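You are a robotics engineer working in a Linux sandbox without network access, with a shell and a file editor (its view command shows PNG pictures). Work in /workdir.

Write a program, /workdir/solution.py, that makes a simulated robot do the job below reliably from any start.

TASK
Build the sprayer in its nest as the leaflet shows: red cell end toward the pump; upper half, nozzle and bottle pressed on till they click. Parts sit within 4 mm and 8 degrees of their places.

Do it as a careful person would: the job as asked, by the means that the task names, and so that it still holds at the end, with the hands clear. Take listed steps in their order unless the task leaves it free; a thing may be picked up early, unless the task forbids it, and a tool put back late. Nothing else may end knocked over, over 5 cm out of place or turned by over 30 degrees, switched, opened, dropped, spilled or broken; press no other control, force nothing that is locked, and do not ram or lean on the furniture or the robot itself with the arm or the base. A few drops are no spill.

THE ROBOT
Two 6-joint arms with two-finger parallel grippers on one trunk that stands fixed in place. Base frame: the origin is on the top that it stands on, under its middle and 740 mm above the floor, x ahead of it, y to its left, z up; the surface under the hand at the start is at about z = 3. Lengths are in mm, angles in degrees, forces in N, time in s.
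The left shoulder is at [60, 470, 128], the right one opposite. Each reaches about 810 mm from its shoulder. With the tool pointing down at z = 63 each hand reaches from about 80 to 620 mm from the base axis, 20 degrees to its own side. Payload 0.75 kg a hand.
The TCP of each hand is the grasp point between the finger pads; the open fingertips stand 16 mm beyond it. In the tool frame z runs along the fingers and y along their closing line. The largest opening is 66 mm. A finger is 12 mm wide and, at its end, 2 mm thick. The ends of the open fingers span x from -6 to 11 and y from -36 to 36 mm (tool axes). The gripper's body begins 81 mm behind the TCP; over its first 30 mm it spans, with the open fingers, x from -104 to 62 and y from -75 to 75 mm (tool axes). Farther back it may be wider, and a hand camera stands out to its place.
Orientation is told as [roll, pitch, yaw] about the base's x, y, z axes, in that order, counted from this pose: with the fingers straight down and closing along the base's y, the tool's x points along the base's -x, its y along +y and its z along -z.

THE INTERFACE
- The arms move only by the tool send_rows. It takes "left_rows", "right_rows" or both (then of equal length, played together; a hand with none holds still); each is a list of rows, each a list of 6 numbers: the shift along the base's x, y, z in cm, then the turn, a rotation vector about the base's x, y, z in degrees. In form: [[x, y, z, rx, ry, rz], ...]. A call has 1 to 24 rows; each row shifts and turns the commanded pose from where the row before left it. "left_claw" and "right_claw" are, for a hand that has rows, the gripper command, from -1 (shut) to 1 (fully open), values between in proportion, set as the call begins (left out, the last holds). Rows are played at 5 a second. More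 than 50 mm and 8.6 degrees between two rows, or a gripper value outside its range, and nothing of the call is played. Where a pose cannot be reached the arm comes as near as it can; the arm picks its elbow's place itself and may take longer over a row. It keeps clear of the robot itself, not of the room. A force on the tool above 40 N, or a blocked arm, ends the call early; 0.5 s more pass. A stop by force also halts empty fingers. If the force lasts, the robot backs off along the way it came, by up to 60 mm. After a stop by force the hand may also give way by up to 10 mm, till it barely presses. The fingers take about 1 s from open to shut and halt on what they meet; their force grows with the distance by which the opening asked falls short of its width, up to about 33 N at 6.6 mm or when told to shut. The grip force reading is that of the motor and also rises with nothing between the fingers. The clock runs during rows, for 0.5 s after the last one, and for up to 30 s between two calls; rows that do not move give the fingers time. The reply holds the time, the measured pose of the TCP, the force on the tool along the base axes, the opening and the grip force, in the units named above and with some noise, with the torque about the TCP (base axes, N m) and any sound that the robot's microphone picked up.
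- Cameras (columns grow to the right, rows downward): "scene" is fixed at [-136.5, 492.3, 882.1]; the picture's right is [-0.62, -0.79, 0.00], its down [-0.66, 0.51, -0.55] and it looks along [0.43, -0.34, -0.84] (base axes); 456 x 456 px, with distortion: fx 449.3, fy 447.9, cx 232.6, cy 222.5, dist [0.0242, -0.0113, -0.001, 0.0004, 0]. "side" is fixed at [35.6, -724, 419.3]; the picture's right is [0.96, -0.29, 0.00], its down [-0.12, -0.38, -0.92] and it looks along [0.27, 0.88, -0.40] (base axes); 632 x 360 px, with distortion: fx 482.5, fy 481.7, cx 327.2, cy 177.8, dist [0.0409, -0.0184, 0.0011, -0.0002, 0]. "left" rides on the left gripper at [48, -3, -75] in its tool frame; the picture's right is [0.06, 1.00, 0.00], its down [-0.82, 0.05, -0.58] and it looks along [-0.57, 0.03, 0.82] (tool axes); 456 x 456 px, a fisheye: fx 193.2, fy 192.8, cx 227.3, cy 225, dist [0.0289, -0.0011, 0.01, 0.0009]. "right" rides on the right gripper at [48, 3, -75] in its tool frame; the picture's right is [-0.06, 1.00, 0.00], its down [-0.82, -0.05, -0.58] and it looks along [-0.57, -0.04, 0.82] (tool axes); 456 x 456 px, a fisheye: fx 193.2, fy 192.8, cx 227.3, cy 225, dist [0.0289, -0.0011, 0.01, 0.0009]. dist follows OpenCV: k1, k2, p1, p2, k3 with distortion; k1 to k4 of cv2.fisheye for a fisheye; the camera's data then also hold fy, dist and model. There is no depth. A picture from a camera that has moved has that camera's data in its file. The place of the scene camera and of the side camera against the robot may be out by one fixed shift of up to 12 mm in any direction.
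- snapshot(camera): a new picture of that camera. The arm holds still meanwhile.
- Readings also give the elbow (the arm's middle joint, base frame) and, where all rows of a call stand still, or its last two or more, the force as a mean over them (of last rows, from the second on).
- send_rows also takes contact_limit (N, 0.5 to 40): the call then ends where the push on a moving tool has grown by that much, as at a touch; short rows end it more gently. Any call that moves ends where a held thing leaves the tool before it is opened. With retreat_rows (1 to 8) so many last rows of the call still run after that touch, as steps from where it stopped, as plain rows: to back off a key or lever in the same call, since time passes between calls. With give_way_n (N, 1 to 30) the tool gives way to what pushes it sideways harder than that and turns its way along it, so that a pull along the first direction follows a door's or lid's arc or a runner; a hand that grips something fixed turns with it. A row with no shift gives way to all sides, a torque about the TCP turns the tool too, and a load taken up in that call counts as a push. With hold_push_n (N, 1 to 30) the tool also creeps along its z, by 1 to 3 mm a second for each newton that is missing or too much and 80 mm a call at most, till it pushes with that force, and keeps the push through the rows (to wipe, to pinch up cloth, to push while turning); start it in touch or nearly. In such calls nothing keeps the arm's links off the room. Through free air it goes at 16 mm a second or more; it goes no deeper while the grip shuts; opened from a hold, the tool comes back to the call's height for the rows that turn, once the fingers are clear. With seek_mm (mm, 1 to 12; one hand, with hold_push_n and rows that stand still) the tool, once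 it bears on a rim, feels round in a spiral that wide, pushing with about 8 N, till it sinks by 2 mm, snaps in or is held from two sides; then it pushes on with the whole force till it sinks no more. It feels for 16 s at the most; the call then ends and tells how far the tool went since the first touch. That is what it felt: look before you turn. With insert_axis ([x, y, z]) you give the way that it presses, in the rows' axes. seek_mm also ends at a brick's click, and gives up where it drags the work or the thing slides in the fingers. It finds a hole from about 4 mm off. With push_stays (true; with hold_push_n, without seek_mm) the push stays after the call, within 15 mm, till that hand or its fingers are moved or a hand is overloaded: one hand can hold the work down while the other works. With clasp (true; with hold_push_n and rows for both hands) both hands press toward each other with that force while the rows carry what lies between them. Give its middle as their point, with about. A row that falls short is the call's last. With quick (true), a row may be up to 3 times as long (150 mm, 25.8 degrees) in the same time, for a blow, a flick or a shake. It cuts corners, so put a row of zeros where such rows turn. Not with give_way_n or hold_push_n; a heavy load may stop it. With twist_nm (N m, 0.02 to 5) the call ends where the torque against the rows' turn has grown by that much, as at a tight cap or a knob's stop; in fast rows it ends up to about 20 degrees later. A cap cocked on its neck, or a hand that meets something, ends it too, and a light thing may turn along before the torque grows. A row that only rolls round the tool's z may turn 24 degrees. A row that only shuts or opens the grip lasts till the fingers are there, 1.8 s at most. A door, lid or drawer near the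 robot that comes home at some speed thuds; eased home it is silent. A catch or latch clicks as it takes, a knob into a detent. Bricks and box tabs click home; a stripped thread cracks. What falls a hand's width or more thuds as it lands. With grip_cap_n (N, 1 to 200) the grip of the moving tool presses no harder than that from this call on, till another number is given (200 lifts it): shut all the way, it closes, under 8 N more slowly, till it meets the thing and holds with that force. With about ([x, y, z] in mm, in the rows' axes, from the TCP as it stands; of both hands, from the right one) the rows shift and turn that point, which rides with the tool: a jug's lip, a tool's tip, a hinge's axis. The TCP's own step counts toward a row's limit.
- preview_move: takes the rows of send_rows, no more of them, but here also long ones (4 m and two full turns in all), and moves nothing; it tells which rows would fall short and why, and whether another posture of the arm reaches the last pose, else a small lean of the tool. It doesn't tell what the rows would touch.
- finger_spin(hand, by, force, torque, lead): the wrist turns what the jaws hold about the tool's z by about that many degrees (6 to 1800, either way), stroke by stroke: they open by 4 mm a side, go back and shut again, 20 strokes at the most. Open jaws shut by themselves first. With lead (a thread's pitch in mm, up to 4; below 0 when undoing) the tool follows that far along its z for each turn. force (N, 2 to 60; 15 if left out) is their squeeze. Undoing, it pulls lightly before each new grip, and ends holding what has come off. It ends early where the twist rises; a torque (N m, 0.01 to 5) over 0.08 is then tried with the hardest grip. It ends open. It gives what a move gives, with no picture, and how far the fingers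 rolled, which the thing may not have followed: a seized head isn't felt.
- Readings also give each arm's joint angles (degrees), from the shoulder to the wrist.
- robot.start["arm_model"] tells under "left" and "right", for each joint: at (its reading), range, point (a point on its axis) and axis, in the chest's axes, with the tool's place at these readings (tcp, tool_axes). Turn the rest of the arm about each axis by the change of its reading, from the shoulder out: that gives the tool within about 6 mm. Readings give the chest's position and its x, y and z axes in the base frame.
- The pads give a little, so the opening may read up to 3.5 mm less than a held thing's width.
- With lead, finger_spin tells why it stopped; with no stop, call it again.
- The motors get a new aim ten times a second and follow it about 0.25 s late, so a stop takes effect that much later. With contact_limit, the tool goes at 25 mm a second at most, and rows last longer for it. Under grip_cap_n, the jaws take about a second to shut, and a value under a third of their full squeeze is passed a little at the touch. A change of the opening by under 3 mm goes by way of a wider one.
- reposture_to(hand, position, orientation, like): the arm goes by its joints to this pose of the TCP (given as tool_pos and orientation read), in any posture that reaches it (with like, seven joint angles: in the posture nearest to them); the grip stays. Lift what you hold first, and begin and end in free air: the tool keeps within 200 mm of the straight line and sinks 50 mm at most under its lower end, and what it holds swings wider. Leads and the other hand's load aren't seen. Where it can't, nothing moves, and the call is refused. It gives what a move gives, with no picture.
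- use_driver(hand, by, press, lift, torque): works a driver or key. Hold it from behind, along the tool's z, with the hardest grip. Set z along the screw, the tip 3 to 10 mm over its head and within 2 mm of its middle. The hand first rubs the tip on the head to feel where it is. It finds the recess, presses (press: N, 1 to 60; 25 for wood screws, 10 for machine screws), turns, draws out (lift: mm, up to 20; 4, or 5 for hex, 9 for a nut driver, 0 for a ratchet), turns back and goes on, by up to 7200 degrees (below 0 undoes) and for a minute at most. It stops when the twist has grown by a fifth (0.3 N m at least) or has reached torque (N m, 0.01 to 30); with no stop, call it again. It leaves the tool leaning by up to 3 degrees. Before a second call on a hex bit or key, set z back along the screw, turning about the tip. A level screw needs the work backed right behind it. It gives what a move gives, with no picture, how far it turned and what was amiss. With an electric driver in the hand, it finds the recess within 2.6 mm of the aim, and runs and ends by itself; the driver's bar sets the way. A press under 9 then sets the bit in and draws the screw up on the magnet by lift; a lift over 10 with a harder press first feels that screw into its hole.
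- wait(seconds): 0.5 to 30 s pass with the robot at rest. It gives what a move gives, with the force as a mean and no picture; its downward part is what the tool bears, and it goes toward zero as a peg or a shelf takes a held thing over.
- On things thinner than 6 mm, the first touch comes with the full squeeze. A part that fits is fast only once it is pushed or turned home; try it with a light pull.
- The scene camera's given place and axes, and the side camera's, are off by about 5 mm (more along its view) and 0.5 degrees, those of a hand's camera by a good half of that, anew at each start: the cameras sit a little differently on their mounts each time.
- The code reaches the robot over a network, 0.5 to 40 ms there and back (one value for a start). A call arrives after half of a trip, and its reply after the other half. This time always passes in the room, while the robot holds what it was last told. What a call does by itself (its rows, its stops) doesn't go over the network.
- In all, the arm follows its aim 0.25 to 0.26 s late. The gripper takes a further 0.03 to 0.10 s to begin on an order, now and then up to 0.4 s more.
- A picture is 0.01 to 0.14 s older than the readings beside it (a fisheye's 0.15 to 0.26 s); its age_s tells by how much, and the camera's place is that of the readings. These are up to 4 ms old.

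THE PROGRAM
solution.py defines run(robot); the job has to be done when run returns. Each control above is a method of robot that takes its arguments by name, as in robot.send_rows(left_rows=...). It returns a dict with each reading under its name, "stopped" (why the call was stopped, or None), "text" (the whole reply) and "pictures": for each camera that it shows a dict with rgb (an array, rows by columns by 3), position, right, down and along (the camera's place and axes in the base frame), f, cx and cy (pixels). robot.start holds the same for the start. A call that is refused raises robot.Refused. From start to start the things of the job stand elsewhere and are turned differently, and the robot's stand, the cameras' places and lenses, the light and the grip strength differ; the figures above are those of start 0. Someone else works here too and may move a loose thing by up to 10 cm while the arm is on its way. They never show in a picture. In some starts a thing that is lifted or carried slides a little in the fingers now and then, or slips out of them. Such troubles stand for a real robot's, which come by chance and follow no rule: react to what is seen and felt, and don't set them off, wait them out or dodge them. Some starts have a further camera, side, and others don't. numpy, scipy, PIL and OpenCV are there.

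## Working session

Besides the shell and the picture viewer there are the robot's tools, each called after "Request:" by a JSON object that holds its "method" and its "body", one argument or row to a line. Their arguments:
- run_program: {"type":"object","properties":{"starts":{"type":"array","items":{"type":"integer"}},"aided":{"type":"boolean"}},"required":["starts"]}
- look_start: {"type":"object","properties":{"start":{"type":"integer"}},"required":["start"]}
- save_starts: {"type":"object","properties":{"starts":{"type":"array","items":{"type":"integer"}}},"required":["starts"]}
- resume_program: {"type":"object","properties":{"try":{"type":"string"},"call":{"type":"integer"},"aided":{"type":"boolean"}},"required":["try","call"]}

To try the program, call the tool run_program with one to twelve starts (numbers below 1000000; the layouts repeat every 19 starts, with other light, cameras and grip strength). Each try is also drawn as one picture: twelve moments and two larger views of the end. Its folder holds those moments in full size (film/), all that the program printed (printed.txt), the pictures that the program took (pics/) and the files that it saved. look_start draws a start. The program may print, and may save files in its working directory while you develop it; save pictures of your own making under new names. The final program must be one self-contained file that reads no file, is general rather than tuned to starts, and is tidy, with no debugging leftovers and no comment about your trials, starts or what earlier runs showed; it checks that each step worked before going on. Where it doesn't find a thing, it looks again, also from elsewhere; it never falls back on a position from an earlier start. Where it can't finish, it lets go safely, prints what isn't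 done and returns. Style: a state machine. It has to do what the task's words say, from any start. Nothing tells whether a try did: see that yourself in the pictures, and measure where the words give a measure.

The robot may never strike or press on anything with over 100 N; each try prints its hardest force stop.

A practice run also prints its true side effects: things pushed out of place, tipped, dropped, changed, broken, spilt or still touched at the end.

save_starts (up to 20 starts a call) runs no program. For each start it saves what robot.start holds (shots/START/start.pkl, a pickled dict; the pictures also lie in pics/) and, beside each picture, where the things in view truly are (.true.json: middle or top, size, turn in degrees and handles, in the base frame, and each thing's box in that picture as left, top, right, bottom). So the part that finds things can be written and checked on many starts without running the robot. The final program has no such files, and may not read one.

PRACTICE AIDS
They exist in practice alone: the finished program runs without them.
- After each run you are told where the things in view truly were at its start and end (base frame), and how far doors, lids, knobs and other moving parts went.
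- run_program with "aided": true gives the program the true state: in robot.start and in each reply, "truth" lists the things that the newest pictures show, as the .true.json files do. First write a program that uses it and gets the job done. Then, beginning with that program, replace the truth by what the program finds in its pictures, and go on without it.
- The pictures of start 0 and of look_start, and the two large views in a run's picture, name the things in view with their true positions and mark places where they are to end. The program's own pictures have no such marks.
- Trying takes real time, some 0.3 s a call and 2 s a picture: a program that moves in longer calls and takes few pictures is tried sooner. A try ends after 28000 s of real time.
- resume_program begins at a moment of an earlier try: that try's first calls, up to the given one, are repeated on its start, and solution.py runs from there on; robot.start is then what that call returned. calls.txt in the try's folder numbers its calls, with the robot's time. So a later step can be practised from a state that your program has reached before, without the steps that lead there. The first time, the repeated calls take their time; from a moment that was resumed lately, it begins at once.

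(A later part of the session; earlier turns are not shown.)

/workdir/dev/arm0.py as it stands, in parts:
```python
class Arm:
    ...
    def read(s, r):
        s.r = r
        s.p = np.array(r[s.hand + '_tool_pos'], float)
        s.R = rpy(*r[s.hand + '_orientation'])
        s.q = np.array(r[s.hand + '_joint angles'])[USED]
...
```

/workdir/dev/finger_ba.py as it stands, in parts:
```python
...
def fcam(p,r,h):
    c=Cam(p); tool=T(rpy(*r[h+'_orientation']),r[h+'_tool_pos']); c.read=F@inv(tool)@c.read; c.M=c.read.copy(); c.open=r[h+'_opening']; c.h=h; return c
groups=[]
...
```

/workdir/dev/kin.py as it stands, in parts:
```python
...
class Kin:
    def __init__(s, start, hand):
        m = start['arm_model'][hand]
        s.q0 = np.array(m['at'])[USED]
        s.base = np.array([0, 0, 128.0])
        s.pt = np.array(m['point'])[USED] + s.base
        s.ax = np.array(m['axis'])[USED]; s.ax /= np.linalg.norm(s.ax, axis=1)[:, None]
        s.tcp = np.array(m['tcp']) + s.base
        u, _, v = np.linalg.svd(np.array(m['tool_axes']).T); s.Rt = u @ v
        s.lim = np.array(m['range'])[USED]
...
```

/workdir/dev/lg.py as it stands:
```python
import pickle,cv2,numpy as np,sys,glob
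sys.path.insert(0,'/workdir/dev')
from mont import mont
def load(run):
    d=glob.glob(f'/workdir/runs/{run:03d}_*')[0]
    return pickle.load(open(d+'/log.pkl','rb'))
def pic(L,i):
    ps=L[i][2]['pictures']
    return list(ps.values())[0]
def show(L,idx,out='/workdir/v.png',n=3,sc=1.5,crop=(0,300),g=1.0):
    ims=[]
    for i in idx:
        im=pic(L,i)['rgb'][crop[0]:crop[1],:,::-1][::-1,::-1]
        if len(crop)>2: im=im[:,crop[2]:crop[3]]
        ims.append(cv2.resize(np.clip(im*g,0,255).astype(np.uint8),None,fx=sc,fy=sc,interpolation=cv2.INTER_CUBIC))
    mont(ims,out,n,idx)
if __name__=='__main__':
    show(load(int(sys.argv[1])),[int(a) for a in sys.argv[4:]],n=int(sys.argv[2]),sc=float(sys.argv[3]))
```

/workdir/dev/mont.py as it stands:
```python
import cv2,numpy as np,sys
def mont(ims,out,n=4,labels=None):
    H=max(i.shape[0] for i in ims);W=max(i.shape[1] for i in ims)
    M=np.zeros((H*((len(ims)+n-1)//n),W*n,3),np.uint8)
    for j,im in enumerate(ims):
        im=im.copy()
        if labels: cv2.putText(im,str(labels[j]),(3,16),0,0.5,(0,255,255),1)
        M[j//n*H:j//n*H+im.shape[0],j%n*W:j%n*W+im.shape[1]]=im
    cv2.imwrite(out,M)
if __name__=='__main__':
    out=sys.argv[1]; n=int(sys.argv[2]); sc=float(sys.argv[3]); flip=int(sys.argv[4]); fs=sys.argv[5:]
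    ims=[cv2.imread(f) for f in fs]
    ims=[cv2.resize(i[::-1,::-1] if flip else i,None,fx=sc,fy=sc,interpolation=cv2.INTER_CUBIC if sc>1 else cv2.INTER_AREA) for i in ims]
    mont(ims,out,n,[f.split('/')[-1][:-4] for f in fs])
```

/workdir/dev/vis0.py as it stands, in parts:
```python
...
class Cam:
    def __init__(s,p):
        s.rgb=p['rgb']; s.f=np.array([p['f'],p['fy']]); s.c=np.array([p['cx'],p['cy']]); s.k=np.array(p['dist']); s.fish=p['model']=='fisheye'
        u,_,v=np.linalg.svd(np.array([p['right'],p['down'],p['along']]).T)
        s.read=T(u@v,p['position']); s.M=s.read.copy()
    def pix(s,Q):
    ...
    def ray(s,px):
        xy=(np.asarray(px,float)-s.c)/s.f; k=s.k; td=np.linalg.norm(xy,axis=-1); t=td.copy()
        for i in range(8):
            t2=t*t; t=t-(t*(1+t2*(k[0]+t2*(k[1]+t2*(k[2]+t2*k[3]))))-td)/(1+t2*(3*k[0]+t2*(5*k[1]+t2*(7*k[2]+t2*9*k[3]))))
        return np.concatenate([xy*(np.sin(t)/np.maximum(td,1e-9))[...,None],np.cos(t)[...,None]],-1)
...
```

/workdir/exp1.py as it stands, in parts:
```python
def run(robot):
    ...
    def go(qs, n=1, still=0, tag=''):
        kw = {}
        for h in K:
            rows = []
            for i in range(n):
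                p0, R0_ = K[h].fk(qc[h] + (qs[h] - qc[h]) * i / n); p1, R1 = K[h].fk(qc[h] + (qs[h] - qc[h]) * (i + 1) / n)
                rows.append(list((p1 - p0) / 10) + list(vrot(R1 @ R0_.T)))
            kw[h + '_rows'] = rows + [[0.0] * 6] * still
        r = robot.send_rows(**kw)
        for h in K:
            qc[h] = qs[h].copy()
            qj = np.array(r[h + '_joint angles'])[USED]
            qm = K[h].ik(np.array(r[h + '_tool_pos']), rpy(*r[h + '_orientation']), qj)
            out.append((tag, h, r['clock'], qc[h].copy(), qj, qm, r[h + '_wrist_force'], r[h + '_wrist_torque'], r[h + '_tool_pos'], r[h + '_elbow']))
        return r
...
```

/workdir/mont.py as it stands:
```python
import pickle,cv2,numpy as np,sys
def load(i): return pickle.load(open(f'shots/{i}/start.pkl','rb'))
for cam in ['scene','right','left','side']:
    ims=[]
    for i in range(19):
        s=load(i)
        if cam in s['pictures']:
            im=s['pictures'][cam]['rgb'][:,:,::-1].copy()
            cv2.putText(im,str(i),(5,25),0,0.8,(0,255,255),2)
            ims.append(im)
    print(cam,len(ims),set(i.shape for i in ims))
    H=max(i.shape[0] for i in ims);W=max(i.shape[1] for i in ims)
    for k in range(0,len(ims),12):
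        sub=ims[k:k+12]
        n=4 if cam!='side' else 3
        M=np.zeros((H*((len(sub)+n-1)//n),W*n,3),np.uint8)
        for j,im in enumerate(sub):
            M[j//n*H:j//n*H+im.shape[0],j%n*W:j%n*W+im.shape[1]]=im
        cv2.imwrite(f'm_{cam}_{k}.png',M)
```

```bash
mkdir -p /workdir/src; cd /workdir/src; cat > a_geom.py <<'E'
import math

import cv2
import numpy as np
from scipy.spatial import ConvexHull
from scipy.spatial.transform import Rotation

RAD = math.pi / 180
DOWN = np.diag([-1.0, 1.0, -1.0, 1.0])


# ---------------------------------------------------------------- geometry (mm, degrees)

def frame(place=(0, 0, 0), turn=(0, 0, 0)):
    """A pose from a place and a rotation vector."""
    pose = np.eye(4)
    pose[:3, :3] = cv2.Rodrigues(np.asarray(turn, float) * RAD)[0]
    pose[:3, 3] = place
    return pose


def spin(x=0.0, y=0.0, z=0.0):
    return frame(turn=(x, y, z))


def inv(pose):
    back = np.eye(4)
    back[:3, :3] = pose[:3, :3].T
    back[:3, 3] = -pose[:3, :3].T @ pose[:3, 3]
    return back


def carry(pose, points):
    return np.asarray(points, float) @ pose[:3, :3].T + pose[:3, 3]


def gap(to, start):
    """Shift and rotation vector, in the base axes, that lead from one pose to another."""
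    turn = Rotation.from_matrix(to[:3, :3] @ start[:3, :3].T).as_rotvec() / RAD
    return np.r_[to[:3, 3] - start[:3, 3], turn]


def moved(pose, step):
    """The pose shifted and, given six numbers, also turned about itself, in the base axes."""
    new = pose.copy()
    new[:3, 3] += step[:3]
    if len(step) > 3:
        new[:3, :3] = frame(turn=step[3:])[:3, :3] @ pose[:3, :3]
    return new


def raised(pose, height):
    return moved(pose, (0, 0, height))


def norm(vectors):
    return np.linalg.norm(vectors, axis=-1)


def unit(vectors):
    return vectors / np.maximum(norm(vectors), 1e-9)[..., None]


def heading(pose):
    return math.atan2(pose[1, 0], pose[0, 0]) / RAD


def box(x0, x1, y0, y1, z0, z1):
    return np.array([[x, y, z] for x in (x0, x1) for y in (y0, y1) for z in (z0, z1)], float)


def lathe(axis, *rings, centre=(0, 0, 0)):
    """A round body about the x (0) or y (1) axis, from (station, radius) pairs."""
    angle = np.arange(24) * 15 * RAD
    points = np.vstack([np.c_[np.full(24, at), r * np.cos(angle), r * np.sin(angle)] for at, r in rings])
    return (points[:, [1, 0, 2]] if axis else points) + centre


class Shape:
    """A body made of convex solids, each with the tint that sets it off from its background."""

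    def __init__(self, *solids):
        self.tints = np.array([tint for tint, _ in solids])
        self.points = np.vstack([points for _, points in solids])
        planes, edges, first, count = [], [], [0], 0
        for number, (_, points) in enumerate(solids):
            hull = ConvexHull(points)
            _, kept, face = np.unique(hull.equations.round(5), axis=0, return_index=True, return_inverse=True)
            face = face.ravel() + first[-1]
            for i, (corners, beside) in enumerate(zip(hull.simplices + count, hull.neighbors)):
                edges += [(corners[k - 1], corners[k - 2], face[i], face[j], number)
                          for k, j in enumerate(beside) if face[i] < face[j]]
            planes.append(hull.equations[kept])
            first.append(first[-1] + len(kept))
            count += len(points)
        self.planes, self.edges, self.first = np.vstack(planes), np.array(edges), first[:-1]

    def outline(self, eye, spacing):
        """Points spread over the solids' outlines as seen from the eye, their outward directions and solids."""
        facing = self.planes[:, :3] @ eye + self.planes[:, 3] > 0
        edges = self.edges[(facing[self.edges[:, 2]] != facing[self.edges[:, 3]]) & (self.tints[self.edges[:, 4]] != '')]
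        a, b = self.points[edges[:, 0]], self.points[edges[:, 1]]
        length = norm(unit(b - eye) - unit(a - eye))
        reach = np.r_[0, np.cumsum(length)]
        along = np.arange(spacing / 2, reach[-1], spacing)
        i = np.searchsorted(reach, along) - 1
        share = (along - reach[i]) / length[i]
        points = a[i] + (b[i] - a[i]) * share[:, None]
        out = unit(np.cross(b[i] - a[i], points - eye))
        bulge = self.planes[edges[i, 2], :3] + self.planes[edges[i, 3], :3]
        self.last = edges[i, 0], edges[i, 1], share  #DEV
        return points, out * np.sign((out * bulge).sum(1))[:, None], edges[i, 4]

    def pierced(self, eye, points, margin=0.0):
        """Where the ray to each point enters each solid, as a share of its length; inf where it misses."""
        rate = (points - eye) @ self.planes[:, :3].T
        at = (margin - self.planes[:, 3] - self.planes[:, :3] @ eye) / np.where(np.abs(rate) < 1e-9, 1e-9, rate)
        enter = np.maximum.reduceat(np.where(rate <= -1e-9, at, 0), self.first, axis=1)
        leave = np.minimum.reduceat(np.where(rate > -1e-9, at, np.inf), self.first, axis=1)
        return np.where(enter < leave, enter, np.inf)
E
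cat > c_vision.py <<'E'


# ---------------------------------------------------------------- pictures and what they tell

class View:
    """One picture of a hand's fisheye camera."""

    def __init__(self, picture):
        self.rgb = cv2.GaussianBlur(picture['rgb'].astype(np.float32), (0, 0), 0.5)
        self.focal = np.array([picture['f'], picture['fy']])
        self.centre = np.array([picture['cx'], picture['cy']])
        self.dist = np.array(picture['dist'])
        u, _, v = np.linalg.svd(np.array([picture['right'], picture['down'], picture['along']]).T)
        self.told = frame(picture['position'])
        self.told[:3, :3] = u @ v
        self.pose = self.told
        red, green, blue = cv2.split(self.rgb + 8)
        self.tints = {'dark': -np.log(red + green + blue + 70), 'white': blue / 128,
                      'grey': 2 * (blue - red) / (blue + red), 'blue': 2 * (blue - red) / (blue + red),
                      'cell': 2 * (red + blue - 2 * green) / (red + blue + 2 * green),
                      'red': (red - blue) / (red + blue), 'metal': blue / 128}

    def pixels(self, points):
        local = carry(inv(self.pose), points)
        off = np.maximum(norm(local[..., :2]), 1e-9)
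        angle = np.arctan2(off, local[..., 2])
        bent = angle * np.polyval(np.r_[self.dist[::-1], 1], angle ** 2)
        return self.centre + self.focal * local[..., :2] * (bent / off)[..., None]

    def covers(self, pixels):
        """Whether pixels lie in the lens's circle and above the gripper's body."""
        return (norm(pixels - self.centre) < 1.1 * self.focal[0]) & (pixels[..., 1] < self.centre[1] + 0.6 * self.focal[1])

    def edges(self, pixels, normals, tints, span):
        """How far along each normal the nearest clear fall of its tint lies; nan where there is none."""
        steps = np.arange(-span - 1, span + 1.01, 0.5)
        found = np.full(len(pixels), np.nan)
        for tint in set(tints):
            i = np.flatnonzero(tints == tint)
            line = pixels[i, None] + normals[i, None] * steps[None, :, None]
            side = normals[i, None, ::-1] * [1, -1]
            level = sum(cv2.remap(self.tints[tint], (line + k * side).astype(np.float32), None, cv2.INTER_LINEAR)
                        for k in (-1, 0, 1)) / 3
            fall = (level[:, :-2] - level[:, 2:]) * self.covers(line[:, 1:-1])
            peak = (fall[:, 1:-1] >= fall[:, :-2]) & (fall[:, 1:-1] >= fall[:, 2:])
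            merit = np.where(peak, fall[:, 1:-1], 0) * np.exp(-0.5 * (steps[2:-2] / (0.8 * span)) ** 2)
            row, j = np.arange(len(i)), merit.argmax(1)
            a, b, c = fall[row, j], fall[row, j + 1], fall[row, j + 2]
            fine = np.clip(0.5 * (a - c) / np.minimum(a - 2 * b + c, -1e-9), -0.5, 0.5)
            found[i] = np.where(merit[row, j] > 0.04, steps[j + 2] + 0.5 * fine, np.nan)
        return found


class Thing:
    """A body with its believed pose: in the base frame, or in the tool frame of the arm that holds it."""

    def __init__(self, name, shape, world):
        self.name, self.shape = name, shape
        self.own, self.holder, self.known = np.eye(4), None, False
        self.slot = world.enlist(np.ones(6))

    @property
    def pose(self):
        return self.holder.pose() @ self.own if self.holder else self.own

    def state(self):
        return self.own

    def restore(self, state, change):
        self.own = state @ frame(change[:3], change[3:])


class World:
    """One Kalman filter over the poses of all things and the errors of both arms' readings."""

    def __init__(self):
        self.cov = np.zeros((0, 0))
        self.things, self.arms = [], []

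    def enlist(self, doubt):
        start = len(self.cov)
        self.cov = np.pad(self.cov, (0, len(doubt)))
        slot = np.arange(start, len(self.cov))
        self.cov[slot, slot] = np.square(doubt)
        return slot

    def add(self, name, shape):
        self.things.append(Thing(name, shape, self))
        return self.things[-1]

    def suppose(self, thing, pose, doubt, holder=None):
        """Believe a new pose, with this doubt along and about the thing's own axes."""
        thing.own, thing.holder, thing.known = pose, holder, True
        self.cov[thing.slot] = self.cov[:, thing.slot] = 0
        self.loosen(thing, doubt)

    def loosen(self, thing, doubt):
        self.cov[thing.slot, thing.slot] += np.square(doubt)

    def doubt(self, thing):
        return np.sqrt(self.cov[thing.slot, thing.slot])

    def outline(self, view, thing, poses):
        """The points of a thing's outline that should show as edges, with their outward directions and tints."""
        eye, pose = view.pose[:3, 3], poses[thing]
        size = np.ptp(thing.shape.points, axis=0).max() / norm(carry(pose, thing.shape.points.mean(0)) - eye)
        points, out, solids = thing.shape.outline(carry(inv(pose), eye), np.clip(size / 25, 0.008, 0.03))
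        points, out, tints = carry(pose, points), out @ pose[:3, :3].T, thing.shape.tints[solids]
        probes = points + out * 0.006 * norm(points - eye)[:, None]
        shows = view.covers(view.pixels(points))
        for other, place in poses.items():
            back = inv(place)
            margin = 1.2 if other is not thing and other.holder else 0.0
            depth = other.shape.pierced(carry(back, eye), carry(back, probes), margin)
            alike = (tints[:, None] == other.shape.tints) & np.isfinite(depth)
            shows &= ~(alike | (depth < 1)).any(1)
        thing.shows = shows  #DEV
        return points[shows], out[shows], tints[shows]

    def equations(self, view, arm, thing, sample, span):
        """Misfits of a thing's outline in pixels, and how they change with each of the filter's unknowns."""
        points, out, tints = sample
        pixels = view.pixels(points)
        slope = np.stack([view.pixels(points + 0.1 * axis) - pixels for axis in np.eye(3)], 1) / 0.1
        run = np.einsum('ni,nij->nj', np.cross(out, unit(points - view.pose[:3, 3])), slope)
        normals = unit(run[:, ::-1] * [1, -1])
        normals *= np.sign(np.einsum('ni,nij,nj->n', out, slope, normals))[:, None]
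        misfit = view.edges(pixels, normals, tints, span)
        pull = np.einsum('nij,nj->ni', slope, normals)
        rows = np.zeros((len(points), len(self.cov)))
        pose = thing.pose
        rows[:, thing.slot] = np.c_[pull @ pose[:3, :3], np.cross(points - pose[:3, 3], pull) @ pose[:3, :3] * RAD]
        if thing.holder is not arm:
            rows[:, arm.slot] = -np.c_[pull, np.cross(points - arm.pose()[:3, 3], pull) * RAD] @ arm.error_map()
        return misfit, rows, pixels

    def fit(self, view, arm, things, commit=True):
        """Fit the things' outlines to a picture. Gives for each the share of its outline found, and its length."""
        owners = self.things + self.arms
        states = [owner.state() for owner in owners]
        change, size = np.zeros(len(self.cov)), len(self.cov)
        scores, info = {}, np.zeros((size, size))
        spans = {}
        for shrink in (1, 1, 0.7, 0.5, 0.35, 0.25, 0.15, 0, 0):
            view.pose = arm.pose() @ arm.mount
            poses = {thing: thing.pose for thing in self.things if thing.known}
            info, pull = np.zeros((size, size)), np.zeros(size)
            view.marks = []  #DEV
            for thing in things:
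                sample = self.outline(view, thing, poses)
                if len(sample[0]) < 8:
                    scores[thing] = (0.0, 0)
                    continue
                if thing not in spans:
                    rows = self.equations(view, arm, thing, sample, 2)[1]
                    spans[thing] = min(2.5 * np.sqrt(((rows @ self.cov) * rows).sum(1).mean()), 14)
                span = 2 + shrink * spans[thing]
                misfit, rows, pixels = self.equations(view, arm, thing, sample, span)
                view.marks.append((pixels, misfit))  #DEV
                scores[thing] = (float(np.mean(np.abs(misfit) < 1)), len(misfit))
                spread, misfit = span / 4, np.nan_to_num(misfit, nan=1e3)
                weight = (1 + (misfit / spread) ** 2) ** -1.5 / spread ** 2 * min(0.3, 30 / len(misfit))
                info += rows.T @ (rows * weight[:, None])
                pull += rows.T @ (weight * misfit)
            change = self.cov @ np.linalg.solve(np.eye(size) + info @ self.cov, pull + info @ change)
            for owner, state in zip(owners, states):
                owner.restore(state, change[owner.slot])
        if commit:
            cov = np.linalg.solve(np.eye(size) + self.cov @ info, self.cov)
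            self.cov = (cov + cov.T) / 2
        view.pose = arm.pose() @ arm.mount
        return scores

    def memo(self):
        return self.cov.copy(), [owner.state() for owner in self.things + self.arms]

    def recall(self, memo):
        self.cov = memo[0].copy()
        for owner, state in zip(self.things + self.arms, memo[1]):
            owner.restore(state, np.zeros(len(owner.slot)))
E
cat > d_arm.py <<'E'


# ---------------------------------------------------------------- the arms

class Trouble(Exception):
    """A step did not go as it should."""


class Arm:
    """One arm: its kinematics, the errors of its readings, and moves that allow for its joints' friction."""

    JOINTS = [0, 1, 3, 4, 5, 6]
    FRICTION = np.array([0.13, 0.72, 0.38, 0.17, 0.17, 0.17])
    DRIFT = np.array([1.2, 1.2, 1.2, 0.4, 0.4, 0.4])

    def __init__(self, robot, side, world):
        self.robot, self.side, self.world = robot, side, world
        start, model = robot.start, robot.start['arm_model'][side]
        chest = np.array(start['chest position']).round()
        self.zero = np.array(model['at'])[self.JOINTS]
        self.range = np.array(model['range'])[self.JOINTS]
        self.pivots = np.array(model['point'])[self.JOINTS] + chest
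        self.axes = unit(np.array(model['axis'])[self.JOINTS])
        u, _, v = np.linalg.svd(np.array(model['tool_axes']).T)
        self.rest = frame(np.array(model['tcp']) + chest)
        self.rest[:3, :3] = u @ v
        self.q, self.aim, self.sag = self.zero.copy(), self.zero.copy(), np.zeros(6)
        self.error = np.zeros(12)
        self.slot = world.enlist(np.r_[np.full(6, 1.6), self.DRIFT])
        world.arms.append(self)
        self.fingers = world.add(side + ' fingers', None)
        world.suppose(self.fingers, np.eye(4), (3, 3, 4, 0.2, 0.2, 0.2), self)
        self.opening, self.held, self.sounds = None, None, []
        self.take(start)
        self.told_mount = inv(self.chain(self.q)[0]) @ View(start['pictures'][side]).told
        self.mount = self.told_mount

    def chain(self, q):
        """The tool's pose at these joint angles, and its change per degree of each joint."""
        link, pivots, axes = np.eye(4), [], []
        for pivot, axis, angle in zip(self.pivots, self.axes, q - self.zero):
            pivots.append(carry(link, pivot))
            axes.append(link[:3, :3] @ axis)
            joint = frame(turn=axis * angle)
            joint[:3, 3] = pivot - joint[:3, :3] @ pivot
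            link = link @ joint
        tool = link @ self.rest
        return tool, np.c_[np.cross(axes, tool[:3, 3] - pivots) * RAD, axes].T

    def solve(self, tool, q):
        """Joint angles near q that give this pose by the readings, or None."""
        weight = np.array([1, 1, 1, 3, 3, 3.0])
        for _ in range(30):
            now, slope = self.chain(q)
            miss, slope = gap(tool, now) * weight, slope * weight[:, None]
            if norm(miss) < 0.005:
                return q
            step = np.linalg.solve(slope.T @ slope + 0.002 * np.eye(6), slope.T @ miss)
            q = q + step * min(1, 25 / np.abs(step).max())
        return None

    def posture(self, tool, margin=0.0):
        """Joint angles, well inside the arm's reach, that truly put the tool at this pose, or None."""
        tool = moved(tool, -self.error[6:])
        out, now = tool[:3, 3] - 200 * tool[:3, 2] - self.pivots[1], self.rest[:3, 3] - self.pivots[1]
        q = self.zero.copy()
        q[0] += (math.atan2(out[1], out[0]) - math.atan2(now[1], now[0])) / RAD * self.axes[0, 2]
        now, slope = self.chain(q)
        q[5] += gap(tool, now)[3:] @ slope[3:, 5]
        q = self.solve(tool, q)
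        if q is None:
            return None
        q = (q - self.error[:6] + 180) % 360 - 180
        low = np.maximum(self.range[:, 0] + 3, [-180, -180, 26, -100, 15, -180]) + margin
        high = np.minimum(self.range[:, 1] - 3, [180, 180, 180, 100, 180, 180]) - margin
        return q if (q > low).all() and (q < high).all() else None

    def pose(self):
        """Where the tool truly is."""
        return moved(self.chain(self.q + self.error[:6])[0], self.error[6:])

    def error_map(self):
        return np.c_[self.chain(self.q + self.error[:6])[1], np.eye(6)]

    def state(self):
        return self.error

    def restore(self, state, change):
        self.error = state + change

    def arrive(self, tool):
        """Take a new reading of the pose; what was known of the local error fades with the way gone."""
        way = gap(tool, self.chain(self.q)[0])
        q = self.solve(tool, self.q)
        self.q = self.q if q is None else q
        keep = math.exp(-(norm(way[:3]) + 2 * norm(way[3:])) / 200)
        local, cov = self.slot[6:], self.world.cov
        self.error = self.error * np.repeat([1, keep], 6)
        cov[local] *= keep
        cov[:, local] *= keep
        cov[local, local] += self.DRIFT ** 2 * (1 - keep ** 2)

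    def take(self, reply):
        tool = frame(reply[self.side + '_tool_pos'])
        tool[:3, :3] = Rotation.from_euler('xyz', reply[self.side + '_orientation'], degrees=True).as_matrix()
        self.arrive(tool @ DOWN)
        self.force = np.array(reply[self.side + '_wrist_force'])
        self.reply = reply
        opening = reply[self.side + '_opening']
        if self.opening is None or abs(opening - self.opening) > 0.3:
            self.opening, self.fingers.shape = opening, finger_shape(opening)

    def snap(self):
        view = View(self.robot.snapshot(camera=self.side)['pictures'][self.side])
        self.arrive(view.told @ inv(self.told_mount))
        local = self.slot[6:]
        self.world.cov[local, local] += (self.DRIFT * 0.25) ** 2
        view.pose = self.pose() @ self.mount
        return view

    def play(self, aims, still=0, opening=None, **options):
        """Command these joint angles one after the other. False if the call was cut short."""
        poses = [self.chain(q)[0] for q in [self.aim] + aims]
        rows = [(gap(b, a) * [0.1, 0.1, 0.1, 1, 1, 1]).tolist() for a, b in zip(poses, poses[1:])] + [[0.0] * 6] * still
        if opening is not None:
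            options[self.side + '_claw'] = float(np.clip(opening / 33 - 1, -1, 1))
        for first in range(0, len(rows), 24):
            reply = self.robot.send_rows(**{self.side + '_rows': rows[first:first + 24]}, **options)
            self.take(reply)
            if reply['stopped'] or 'out of reach' in reply['text']:
                print('CUT', self.side, reply['stopped'], [l for l in reply['text'].split('\n') if 'reach' in l])  #DEV
                self.aim = self.q + self.sag
                return False
        self.aim = aims[-1] if aims else self.aim
        return True

    def glide(self, goal, stride=35.0, still=0, **options):
        """Move to these joint angles with the tool on a straight line."""
        start, end = self.chain(self.q)[0], self.chain(goal)[0]
        way = gap(end, start)
        count = math.ceil(max(norm(way[:3]) / stride, np.abs(goal - self.q).max() / (stride / 7), 1))
        path, slack = [self.q], self.aim - self.q - self.sag
        for share in np.arange(1, count + 1) / count:
            q = self.q + (goal - self.q) * share
            tool = self.chain(q)[0]
            tool[:3, 3] = start[:3, 3] + way[:3] * share
            straight = self.solve(tool, q)
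            path.append(q if straight is None else straight)
        aims = []
        for before, q in zip(path, path[1:]):
            slack = np.where(np.abs(q - before) > 0.02, self.FRICTION * np.sign(q - before), slack)
            aims += self.ramp(aims[-1] if aims else self.aim, q + self.sag + slack)
        done = self.play(aims, still, **options)
        if done:
            self.sag = self.sag + 0.6 * np.clip(goal - self.q, -2, 2)
        return done

    def ramp(self, start, end):
        """Joint aims from one to another, in steps that fit in a row."""
        way = gap(self.chain(end)[0], self.chain(start)[0])
        count = math.ceil(max(norm(way[:3]) / 46, norm(way[3:]) / 8, 1))
        return [start + (end - start) * share for share in np.arange(1, count + 1) / count]

    def trim(self, tool, weight):
        """One small move toward a pose, made with those joints alone that are worth breaking loose."""
        slope = self.error_map()[:, :6] * weight[:, None]
        miss = gap(tool, self.pose()) * weight
        best = None
        for choice in range(1, 64):
            loose = (choice >> np.arange(6)) & 1 > 0
            step = np.zeros(6)
            step[loose] = np.linalg.lstsq(slope[:, loose], miss, rcond=None)[0]
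            cost = np.sum((miss - slope @ step) ** 2) + np.sum((0.1 * slope[:, loose]) ** 2)
            if best is None or cost < best[0]:
                best = cost, loose, step
        _, loose, step = best
        goal = self.q + step
        done = self.play(self.ramp(self.aim, np.where(loose, goal + self.sag + self.FRICTION * np.sign(step), self.aim)), 1)
        if done:
            self.sag = self.sag + 0.6 * np.clip(goal - self.q, -0.5, 0.5) * loose
        return done

    def settle(self, tool, within, weight=(1, 1, 0.4, 0.6, 0.6, 0.6), tries=10):
        """Trim in free air until the tool is this near to a pose."""
        weight = np.array(weight)
        for i in range(tries):
            if norm(gap(tool, self.pose()) * weight) < within:
                return True
            self.trim(tool, weight)
            print('   trim', gap(tool, self.pose()).round(2), self.sag.round(2))  #DEV
        return False

    def go(self, tool, stride=35.0, still=0, **options):
        goal = self.posture(tool)
        if goal is None:
            raise Trouble('a pose is out of the %s arm\'s reach' % self.side)
        return self.glide(goal, stride, still, **options)
E
cat > b_shapes.py <<'E'


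# ---------------------------------------------------------------- shapes of the things, in their own frames

def finger_shape(opening):
    """Both fingers in the tool frame: a wedge at the end of each, and an envelope of the rest."""
    tip = [[-1.7, 0.1, 15.4], [7.7, 0.1, 15.4], [-1.7, 2.6, 15.4], [7.7, 2.6, 15.4],
           [-20, 5.2, -35], [15, 5.2, -35], [-20, 24.3, -35], [17.8, 24.3, -35]]
    rest = [[-5, 8, 3], [12, 8, 3], [-24, 3, -32], [-30, 3, -70], [24, 3, -70], [-30, 90, -70], [24, 90, -70],
            [-24, 90, -8], [24, 90, -12]]
    return Shape(*[(tint, (np.array(points) + [0, opening / 2, 0]) * [1, side, 1])
                   for side in (-1, 1) for tint, points in (('dark', tip), ('', rest))])


def post(x, y, angle):
    """One of the nest's chamfered posts, by the middle of its inner face and the way that it stands off."""
    profile = [(0, 8), (7.7, 8), (7.7, 25.6), (3, 25.6), (0, 22.6)]
    return carry(frame((x, y, 0), (0, 0, angle)), [[out, side, z] for out, z in profile for side in (-5.85, 5.85)])


NEST_AT = np.array([286.5, -18.75, 0])
NEST = Shape(*[(tint, points - NEST_AT) for tint, points in [
    ('grey', box(176.7, 396.3, -138.3, 100.8, 0, 8)),
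    ('dark', box(200.7, 294.4, 45.3, 69.0, 8, 13.4)), ('dark', box(219.7, 294.4, -9.7, -2.9, 8, 13.4)),
    ('dark', post(376.5, 70.2, 0)), ('dark', post(376.5, -100.7, 0)), ('dark', post(312.6, -104.7, 180)),
    ('dark', post(280.6, -16.15, -90)), ('dark', post(206.6, 78.8, 90)), ('dark', post(193.6, 41.1, 180))]])
TRAY = Shape(('grey', box(-134.3, 134.3, -89.2, 89.2, 0, 6)))
E
cat > ../dev/use.py <<'E'
import sys,pickle,glob,os
sys.path.insert(0,'/workdir/dev')
for f in sorted(glob.glob('/workdir/src/[a-h]_*.py')): exec(compile(open(f).read(),f,'exec'))
from mont import mont
np.set_printoptions(precision=2,suppress=True,linewidth=180)
class Fake:
    def __init__(s,start): s.start=start
def marks(view,sc=2,crop=(0,350,0,456),g=1.0,raw=None):
    im=cv2.resize(np.clip((view.rgb if raw is None else raw)[:,:,::-1]*g,0,255).astype(np.uint8),None,fx=sc,fy=sc,interpolation=cv2.INTER_CUBIC)
    for px,m in getattr(view,'marks',[]):
        for (x,y),e in zip((px+.5)*sc-.5,m):
            cv2.circle(im,(int(round(x)),int(round(y))),1,(0,255,0) if abs(e)<1 else (0,0,255),-1)
    return np.ascontiguousarray(im[int(crop[0]*sc):int(crop[1]*sc),int(crop[2]*sc):int(crop[3]*sc)][::-1,::-1])
E
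cd ../dev; cat > t.py <<'E'
from use import *
import time
ims=[]
for s in range(19):
    S=pickle.load(open(f'../shots/{s}/start.pkl','rb')); w=World(); o=[]
    for h in ('left','right'):
        a=Arm(Fake(S),h,w); v=View(S['pictures'][h]); t=time.time(); sc=w.fit(v,a,[a.fingers]); o+=[list(sc.values()),gap(a.fingers.own,np.eye(4)),round(time.time()-t,2)]
        if (s,h) in((6,'left'),(5,'right')):
            im=marks(v,1.6); yy,xx=np.mgrid[0:350,0:456]; 
            from vis0 import Cam
            d=Cam(S['pictures'][h]).ray(np.c_[xx.ravel(),yy.ravel()]); M=inv(a.fingers.own)@a.mount
            hit=np.isfinite(a.fingers.shape.pierced(M[:3,3],carry(M,d*100),1.2)).any(1).reshape(350,456)
            hit=cv2.resize(hit.astype(np.uint8),im.shape[1::-1])[::-1,::-1]>0; im[hit,0]+=60; ims.append(im)
    print(s,*o)
mont(ims,'../v.png',2)
E
python3 t.py
```

```text
0 [(1.0, 44)] [ 0.85  1.94 -0.45  0.05 -0.   -0.02] 0.01 [(1.0, 42)] [-1.06  0.94  3.51  0.05  0.02 -0.06] 0.01
1 [(1.0, 41)] [-1.1  -1.74  1.23 -0.06  0.01  0.09] 0.01 [(1.0, 43)] [-0.19 -0.32  2.65 -0.02  0.    0.02] 0.01
2 [(1.0, 43)] [-2.11 -2.37  3.91 -0.05  0.02  0.09] 0.01 [(1.0, 42)] [-1.28  2.67  2.26  0.01  0.02 -0.05] 0.01
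3 [(1.0, 41)] [ 0.19 -1.3   0.94  0.08 -0.   -0.05] 0.01 [(1.0, 46)] [ 0.38  1.99 -3.62  0.03 -0.02 -0.03] 0.01
4 [(1.0, 43)] [-0.69 -3.25 -1.24  0.04 -0.    0.01] 0.01 [(1.0, 43)] [-1.49  1.57  1.57 -0.08 -0.01  0.06] 0.01
5 [(0.9777777777777777, 45)] [ 2.63  1.36 -0.88  0.04 -0.    0.  ] 0.01 [(1.0, 44)] [-2.36 -1.84  2.46  0.08  0.01 -0.07] 0.01
6 [(0.9772727272727273, 44)] [ 2.48  1.49 -1.68  0.05 -0.   -0.05] 0.01 [(0.975, 40)] [-6.19  0.61  6.17  0.01 -0.   -0.03] 0.01
7 [(1.0, 47)] [ 2.23  1.41 -2.83  0.07  0.01 -0.01] 0.01 [(0.9767441860465116, 43)] [ 0.06 -0.96  3.39  0.02  0.02  0.  ] 0.01
8 [(0.8444444444444444, 45)] [ 5.6   1.14 -2.51 -0.    0.   -0.03] 0.01 [(1.0, 43)] [-2.67  0.35  1.46  0.01 -0.   -0.04] 0.01
9 [(1.0, 44)] [ 0.46  3.28  2.24  0.08 -0.   -0.03] 0.01 [(1.0, 43)] [ 1.46  1.46  2.68 -0.02  0.02  0.  ] 0.01
10 [(0.975, 40)] [-2.91 -0.12  4.67  0.03  0.02 -0.02] 0.01 [(1.0, 46)] [ 1.62  2.52 -0.95 -0.03  0.01  0.02] 0.01
11 [(1.0, 47)] [ 0.38 -2.81 -4.2  -0.04  0.01  0.03] 0.01 [(1.0, 44)] [ 1.43 -1.45  2.6   0.02 -0.   -0.02] 0.01
12 [(1.0, 45)] [-0.94 -3.58 -3.89  0.02 -0.01  0.01] 0.01 [(1.0, 45)] [ 0.74  2.56 -1.73 -0.01  0.02 -0.04] 0.01
13 [(0.9767441860465116, 43)] [-0.56 -1.51  0.05  0.04  0.01 -0.02] 0.01 [(1.0, 45)] [ 4.36 -2.31 -3.87 -0.04 -0.02  0.02] 0.01
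14 [(1.0, 45)] [ 2.96  3.63 -2.75  0.06  0.02 -0.12] 0.01 [(0.9761904761904762, 42)] [-1.54 -1.49  2.25 -0.    0.03 -0.01] 0.01
15 [(1.0, 44)] [ 3.66  1.96 -0.29 -0.02  0.01  0.06] 0.01 [(1.0, 40)] [-2.68  2.38  8.07  0.    0.04 -0.04] 0.01
16 [(1.0, 46)] [-0.17  0.72 -3.81  0.08  0.   -0.05] 0.01 [(1.0, 44)] [ 1.14  1.22  1.09 -0.07  0.    0.09] 0.01
17 [(1.0, 44)] [-2.48  0.08  1.55  0.02 -0.02 -0.01] 0.01 [(1.0, 46)] [ 1.55  0.51 -4.18 -0.08 -0.    0.08] 0.01
18 [(1.0, 46)] [ 2.32 -1.01 -3.31  0.02 -0.04  0.  ] 0.01 [(1.0, 45)] [ 4.28  0.66 -0.04 -0.04 -0.    0.06] 0.01
```

View /workdir/v.png

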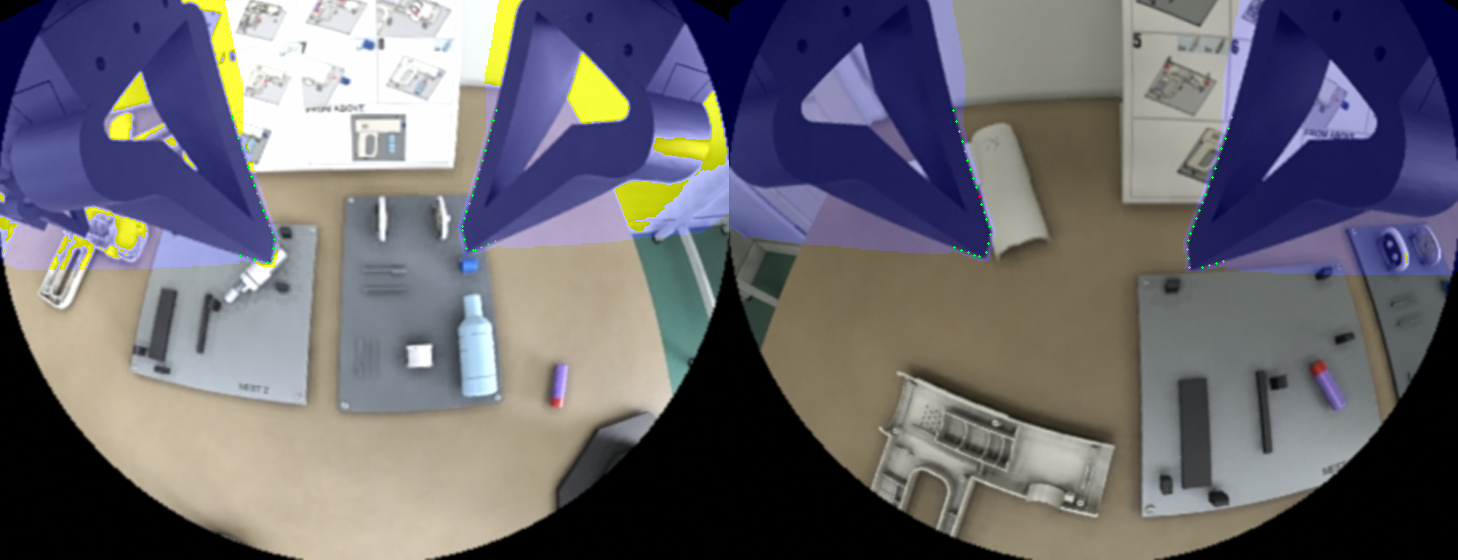

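```bash
cd /workdir/src; python3 - <<'E'
s=open('b_shapes.py').read()
a=s.index('    rest = [['); b=s.index('def post')
s=s[:a]+'''    root = [[-9, 7.5, 0], [10.6, 7.5, 0], [-21, 4, -33], [-32, 4, -70], [25, 4, -70], [-32, 42, -70], [25, 42, -70],
            [18, 28, -33]]
    return Shape(*[(tint, (np.array(points) + [0, opening / 2, 0]) * [1, side, 1]) for side in (-1, 1)
                   for tint, points in (('dark', tip), ('', root), ('', box(-30, 19, 22, 90, -80, -35)))])


'''+s[b:]
open('b_shapes.py','w').write(s)
E
cd ../dev; cat > t.py <<'E'
from use import *
from vis0 import Cam
ims=[]
L=pickle.load(open('../runs/007_start6/log.pkl','rb')); S=L[0][2]; w=World(); n=len(L)
h='left'
a=Arm(Fake(S),h,w); v=View(S['pictures'][h]); sc=w.fit(v,a,[a.fingers]); a.mount=inv(a.fingers.own)@a.mount; w.suppose(a.fingers,np.eye(4),[1,1,1,.1,.1,.1],a)
for r,p in [(S,S['pictures'][h])]+[(L[k][2],L[k+1][2]['pictures'][h]) for k in (n-9,n-6)]:
    a.take(r); v=View(p); print(w.fit(v,a,[a.fingers]).values(),gap(a.fingers.own,np.eye(4))); w.suppose(a.fingers,np.eye(4),[1,1,1,.1,.1,.1],a)
    im=marks(v,1.1); yy,xx=np.mgrid[0:350,0:456]; 
    d=Cam(p).ray(np.c_[xx.ravel(),yy.ravel()]); M=a.mount
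    hit=np.isfinite(a.fingers.shape.pierced(M[:3,3],carry(M,d*100),1.2)).any(1).reshape(350,456)
    hit=cv2.resize(hit.astype(np.uint8),im.shape[1::-1])[::-1,::-1]>0; im[hit,0]=im[hit,0]//2+120; ims.append(im[:250])
mont(ims,'../v.png',3)
E
python3 t.py
```

```text
dict_values([(0.9859154929577465, 71)]) [ 0.01 -0.01 -0.04  0.01 -0.01 -0.02]
dict_values([(1.0, 71)]) [ 0.09  0.01 -0.35  0.01 -0.01  0.  ]
dict_values([(0.9855072463768116, 69)]) [-0.2   0.04  0.25  0.02 -0.01 -0.01]
```

View /workdir/v.png

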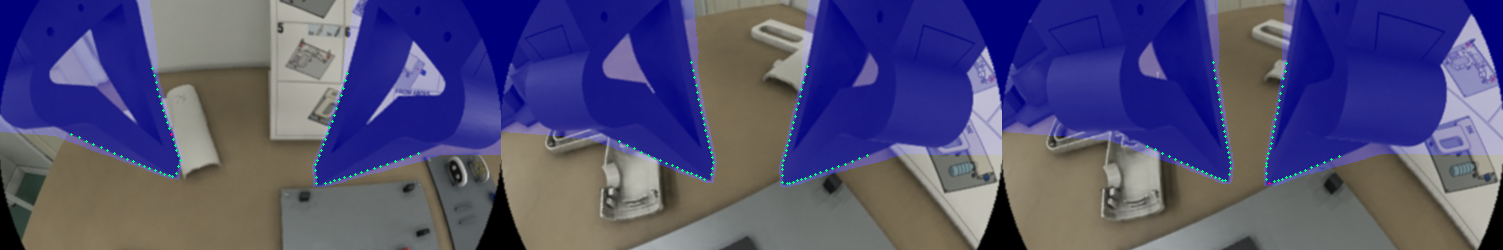

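```bash
cd /workdir; cat > dev/devlog.py <<'E'

import pickle, os, time
np.set_printoptions(precision=2, suppress=True, linewidth=200)
class Log:
    def __init__(s, robot):
        s._r = robot; s.start = robot.start; s.Refused = robot.Refused; s.log = [('start', {}, s._strip(robot.start))]
    def _strip(s, r):
        r = dict(r); r['pictures'] = {c: dict(p) for c, p in r.get('pictures', {}).items()}; return r
    def __getattr__(s, name):
        def f(**kw):
            r = getattr(s._r, name)(**kw); s.log.append((name, kw, s._strip(r))); return r
        return f
    def save(s):
        pickle.dump(s.log, open('log.pkl', 'wb'))
def tool_at(place, yaw=0, tilt=0, roll=0):
    return frame(place) @ spin(z=yaw) @ spin(y=-tilt) @ spin(x=roll) @ DOWN
def view_pose(target, yaw, tilt, dist, ang=0, roll=0):
    M = tool_at((0, 0, 0), yaw, tilt, roll)
    d = M[:3, :3] @ [-math.sin(ang * RAD), 0, math.cos(ang * RAD)]
    M[:3, 3] = np.asarray(target, float) - dist * d - M[:3, :3] @ [48, 0, -75.0]
    return M
def safe(M, floor=50):
    P = carry(M, np.vstack([box(-104, 62, -75, 75, -140, -81), box(-6, 11, -36, 36, 0, 16)]))
    leaf = (P[:, 1] < 140) & (P[:, 1] > -340) & (P[:, 0] > 445 + 0.5 * P[:, 2])
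    return P[:, 2].min() > floor and not leaf.any() and (norm(P[:, :2]) > 110).all()
def boot(robot, off=(0, 0)):
    w = World(); A = {h: Arm(robot, h, w) for h in ('left', 'right')}
    nest, tray = w.add('nest', NEST), w.add('tray', TRAY)
    w.suppose(nest, frame(NEST_AT + np.r_[off, 0]), (2, 2, .01, .01, .01, .1)); w.suppose(tray, frame(np.r_[np.array([306.2, -264.4]) + off, 0]), (2, 2, .01, .01, .01, .1))
    for h, a in A.items():
        v = View(robot.start['pictures'][h]); w.fit(v, a, [a.fingers]); a.mount = inv(a.fingers.own) @ a.mount; w.suppose(a.fingers, np.eye(4), np.zeros(6), a)
        m = w.memo(); w.fit(v, a, [nest, tray], commit=False)
        print(h, w.fit(v, a, [nest, tray]).values(), a.error)
    return w, A, nest, tray
E
cat > exp2.py <<'E'
def run(robot):
    robot = Log(robot); shots = []
    try:
        w, A, nest, tray = boot(robot)
        def shoot(a, tag, M, floor=48):
            if not safe(M, floor) or a.posture(M) is None: return False
            if norm(gap(M, a.pose())[3:]) > 40:
                hi = a.pose(); hi[2, 3] = max(hi[2, 3], 110)
                if a.posture(hi) is not None: a.go(hi)
                hi = M.copy(); hi[2, 3] = max(hi[2, 3], 110)
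                if a.posture(hi) is not None: a.go(hi)
            a.go(M, still=2); v = a.snap(); p0 = a.pose()
            sc = w.fit(v, a, [nest, tray])
            print(len(robot.log) - 1, tag, [(round(s, 2), n) for s, n in sc.values()], 'miss', gap(M, p0).round(1), 'fix', gap(a.pose(), p0).round(1))
            shots.append((tag, a.side, len(robot.log) - 1, v.pose.copy(), a.mount.copy(), a.opening)); return True
        L, R = A['left'], A['right']
        L.go(tool_at((250, 330, 200)))
        for t, yaw, tilt in [((290, -30, 8), 0, 0), ((290, -150, 8), 45, 20), ((290, -250, 8), -45, -20), ((250, -150, 8), 90, 0), ((290, -250, 8), 0, 20)]:
            shoot(R, 'nest', view_pose(t, yaw, tilt, 230))
        rng = np.random.default_rng(0)
        for i in range(6):
            M = tool_at(np.array([330, -60, 70]) + rng.uniform(-20, 20, 3)); R.go(M, still=1); print('settle', gap(M, R.pose())); print(R.settle(M, 0.35))
        for tag, t in [('panel', (395, -225, 23)), ('muzzle', (395, -301, 23)), ('nozzle', (334, -327, 15)), ('bottle', (250, -322, 24)), ('collar', (230, -261, 20)), ('pump', (142, -83, 12)), ('cell', (267, -75, 15))]:
            for yaw, tilt in [(0, 0), (0, 35), (50, 40), (90, 45), (90, 20), (90, -25), (90, -45), (130, -35), (180, 30), (180, -30), (0, -35), (-45, 30)]:
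                for dist in (125, 140, 160):
                    if shoot(R, tag, view_pose(t, yaw, tilt, dist, -8), 44 if tag in ('pump', 'cell') else 52): break
        R.go(tool_at((250, -330, 200)))
        shoot(L, 'nest', view_pose((290, 0, 8), 0, 0, 230)); shoot(L, 'nest', view_pose((290, 50, 8), -60, 20, 230))
        C = frame((172, 238, 0), (0, 0, -11))
        for t, dist in [((0, 0, 20), 230), ((60, 60, 20), 130), ((60, 0, 20), 130), ((60, -60, 20), 130), ((-40, 50, 20), 135)]:
            for yaw, tilt in [(0, 0), (0, 30), (0, -30), (-90, 0), (-90, 35), (-90, -35), (90, 30), (-170, 30)]:
                for k in (0, 15):
                    if shoot(L, 'lower', view_pose(carry(C, t), yaw - 11, tilt, dist + k, -5), 40): break
        for yaw, tilt, dist in [(0, 0, 240), (0, 25, 200), (0, 45, 200), (-45, 35, 200), (-90, 0, 200), (-90, 35, 200), (-90, -35, 200), (45, 35, 200), (90, 35, 200), (90, -35, 200), (-135, -35, 200), (-170, -30, 200), (-170, 15, 200), (0, -20, 200)]:
            shoot(L, 'upper', view_pose((493, 312, 10), yaw, tilt, dist, -5), 40)
        L.go(tool_at((300, 250, 200)), still=6, opening=0); L.snap()
    finally:
        robot.save(); pickle.dump(shots, open('shots.pkl', 'wb'))
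E
cat src/[a-d]_*.py dev/devlog.py exp2.py > solution.py
```

```text
(no output)
```

Request:
{"method": "run_program", "body": {
  "starts": [6]
}}

```text
start 6: the program crashed; ended at 274 s after 192 calls; force stops 0; side effects: none; picture: runs/010_start6/film.png
truly, at the start (base frame, mm): lower housing half middle [172.0, 238.0, 8.0], turned -101.0 degrees; sprayer pump middle [142.0, -83.0, 12.0], turned -90.0 degrees; purple battery cell middle [267.0, -75.0, 15.0], turned -67.0 degrees; flanged bottle collar middle [230.0, -261.0, 20.0], turned -90.0 degrees; black-keyed switch panel middle [395.0, -225.0, 23.0], turned 0.0 degrees; muzzle plate middle [395.0, -301.0, 23.0], turned 0.0 degrees; upper housing half middle [493.0, 312.0, 10.0], turned -157.0 degrees; spray nozzle middle [334.0, -327.0, 15.0], turned 0.0 degrees; sprayer bottle middle [239.0, -322.0, 24.0], turned -90.0 degrees; sprayer leaflet middle [577.0, -99.0, 133.0], turned -91.0 degrees
truly, at the end (base frame, mm): lower housing half middle [172.0, 238.0, 8.0], turned -101.0 degrees; sprayer pump middle [142.0, -83.0, 12.0], turned -90.0 degrees; purple battery cell middle [267.0, -75.0, 15.0], turned -67.0 degrees; flanged bottle collar middle [230.0, -261.0, 20.0], turned -90.0 degrees; black-keyed switch panel middle [395.0, -225.0, 23.0], turned 0.0 degrees; muzzle plate middle [395.0, -301.0, 23.0], turned 0.0 degrees; upper housing half middle [493.0, 312.0, 10.0], turned -157.0 degrees; spray nozzle middle [334.0, -327.0, 15.0], turned 0.0 degrees; sprayer bottle middle [239.0, -322.0, 24.0], turned -90.0 degrees; sprayer leaflet middle [577.0, -99.0, 133.0], turned -91.0 degrees
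nozzle [(0.45, 11), (0.91, 64)] miss [ 0.5 -2.2 -5.4 -0.6  0.3 -0.7] fix [ 0.9  0.5 -0.6  0.  -0.2  0. ]
136 nozzle [(0.53, 76), (0.85, 79)] miss [ 2.3  1.5  3.8  0.2 -1.7 -0.1] fix [-0.2  0.5 -0.2  0.3 -0.   0.2]
140 nozzle [(0.58, 96), (0.81, 98)] miss [ 1.7  0.6  0.9  0.7 -1.  -0.2] fix [-0.3 -0.1  0.   0.2  0.1  0.1]
142 nozzle [(0.74, 90), (0.96, 83)] miss [ 1.7 -5.2 -2.5 -1.2  0.3 -0.8] fix [ 0.3  0.2 -0.4  0.1  0.2 -0. ]
146 nozzle [(0.48, 48), (0.92, 66)] miss [ 1.8 -1.9  0.   0.5  0.  -0.3] fix [ 0.2  0.6 -0.1 -0.1  0.2  0.2]
152 nozzle [(0.0, 0), (0.98, 52)] miss [ 3.2 -0.   1.4 -0.7  0.1 -0.9] fix [ 0.4  1.  -0.1  0.1 -0.1  0.1]
156 bottle [(0.12, 17), (0.99, 70)] miss [ 2.2  1.6  0.5  0.1 -0.5  0. ] fix [ 0.7  0.9 -0.4  0.1 -0.1  0.1]
158 bottle [(0.57, 40), (0.97, 68)] miss [ 1.2 -1.7 -5.8 -0.7  0.3 -0.4] fix [ 0.7 -0.  -1.1  0.2 -0.2  0. ]
163 bottle [(0.56, 73), (0.92, 96)] miss [ 1.6  0.9  2.7  0.5 -1.4  0. ] fix [-0.4  0.4 -0.   0.3  0.   0.2]
167 bottle [(0.6, 100), (0.82, 93)] miss [ 0.4  3.   2.3  1.4 -1.4  0.6] fix [ 0.1 -0.2 -0.7  0.1  0.2  0. ]
169 bottle [(0.73, 98), (0.85, 80)] miss [ 3.4 -3.5  2.3 -0.3 -0.8 -0.2] fix [-0.2  0.3  0.1  0.2 -0.1  0. ]
173 bottle [(0.28, 32), (0.8, 94)] miss [ 2.3 -0.5  1.7 -0.2  0.2 -0.6] fix [ 0.1 -0.6  0.4  0.1  0.  -0. ]
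178 bottle [(0.44, 18), (0.9, 61)] miss [ 1.8  0.5 -0.3  1.1 -0.2 -0.3] fix [-0.1  0.6 -0.5 -0.1  0.1  0.1]
184 bottle [(0.0, 0), (0.94, 54)] miss [ 1.6 -0.6  3.3 -0.1  0.  -0.5] fix [ 0.2  0.7 -0.   0.2 -0.1  0.1]
188 collar [(0.27, 26), (0.92, 65)] miss [ 1.   2.5 -0.  -0.4 -0.1  0.4] fix [ 0.3  0.2 -0.5  0.2 -0.4 -0.1]
190 collar [(0.63, 60), (0.8, 64)] miss [-0.1 -1.7 -5.6 -0.2  0.1 -0.6] fix [ 0.4 -0.1 -0.6  0.2 -0.1  0. ]
Traceback (most recent call last):
  File "solution.py", line 584, in run
    if shoot(R, tag, view_pose(t, yaw, tilt, dist, -8), 44 if tag in ('pump', 'cell') else 52): break
       ~~~~~^^^^^^^^^^^^^^^^^^^^^^^^^^^^^^^^^^^^^^^^^^^^^^^^^^^^^^^^^^^^^^^^^^^^^^^^^^^^^^^^^^
  File "solution.py", line 570, in shoot
    a.go(M, still=2); v = a.snap(); p0 = a.pose()
    ~~~~^^^^^^^^^^^^
  File "solution.py", line 523, in go
    raise Trouble('a pose is out of the %s arm\'s reach' % self.side)
<run_path>.Trouble: a pose is out of the right arm's reach
```

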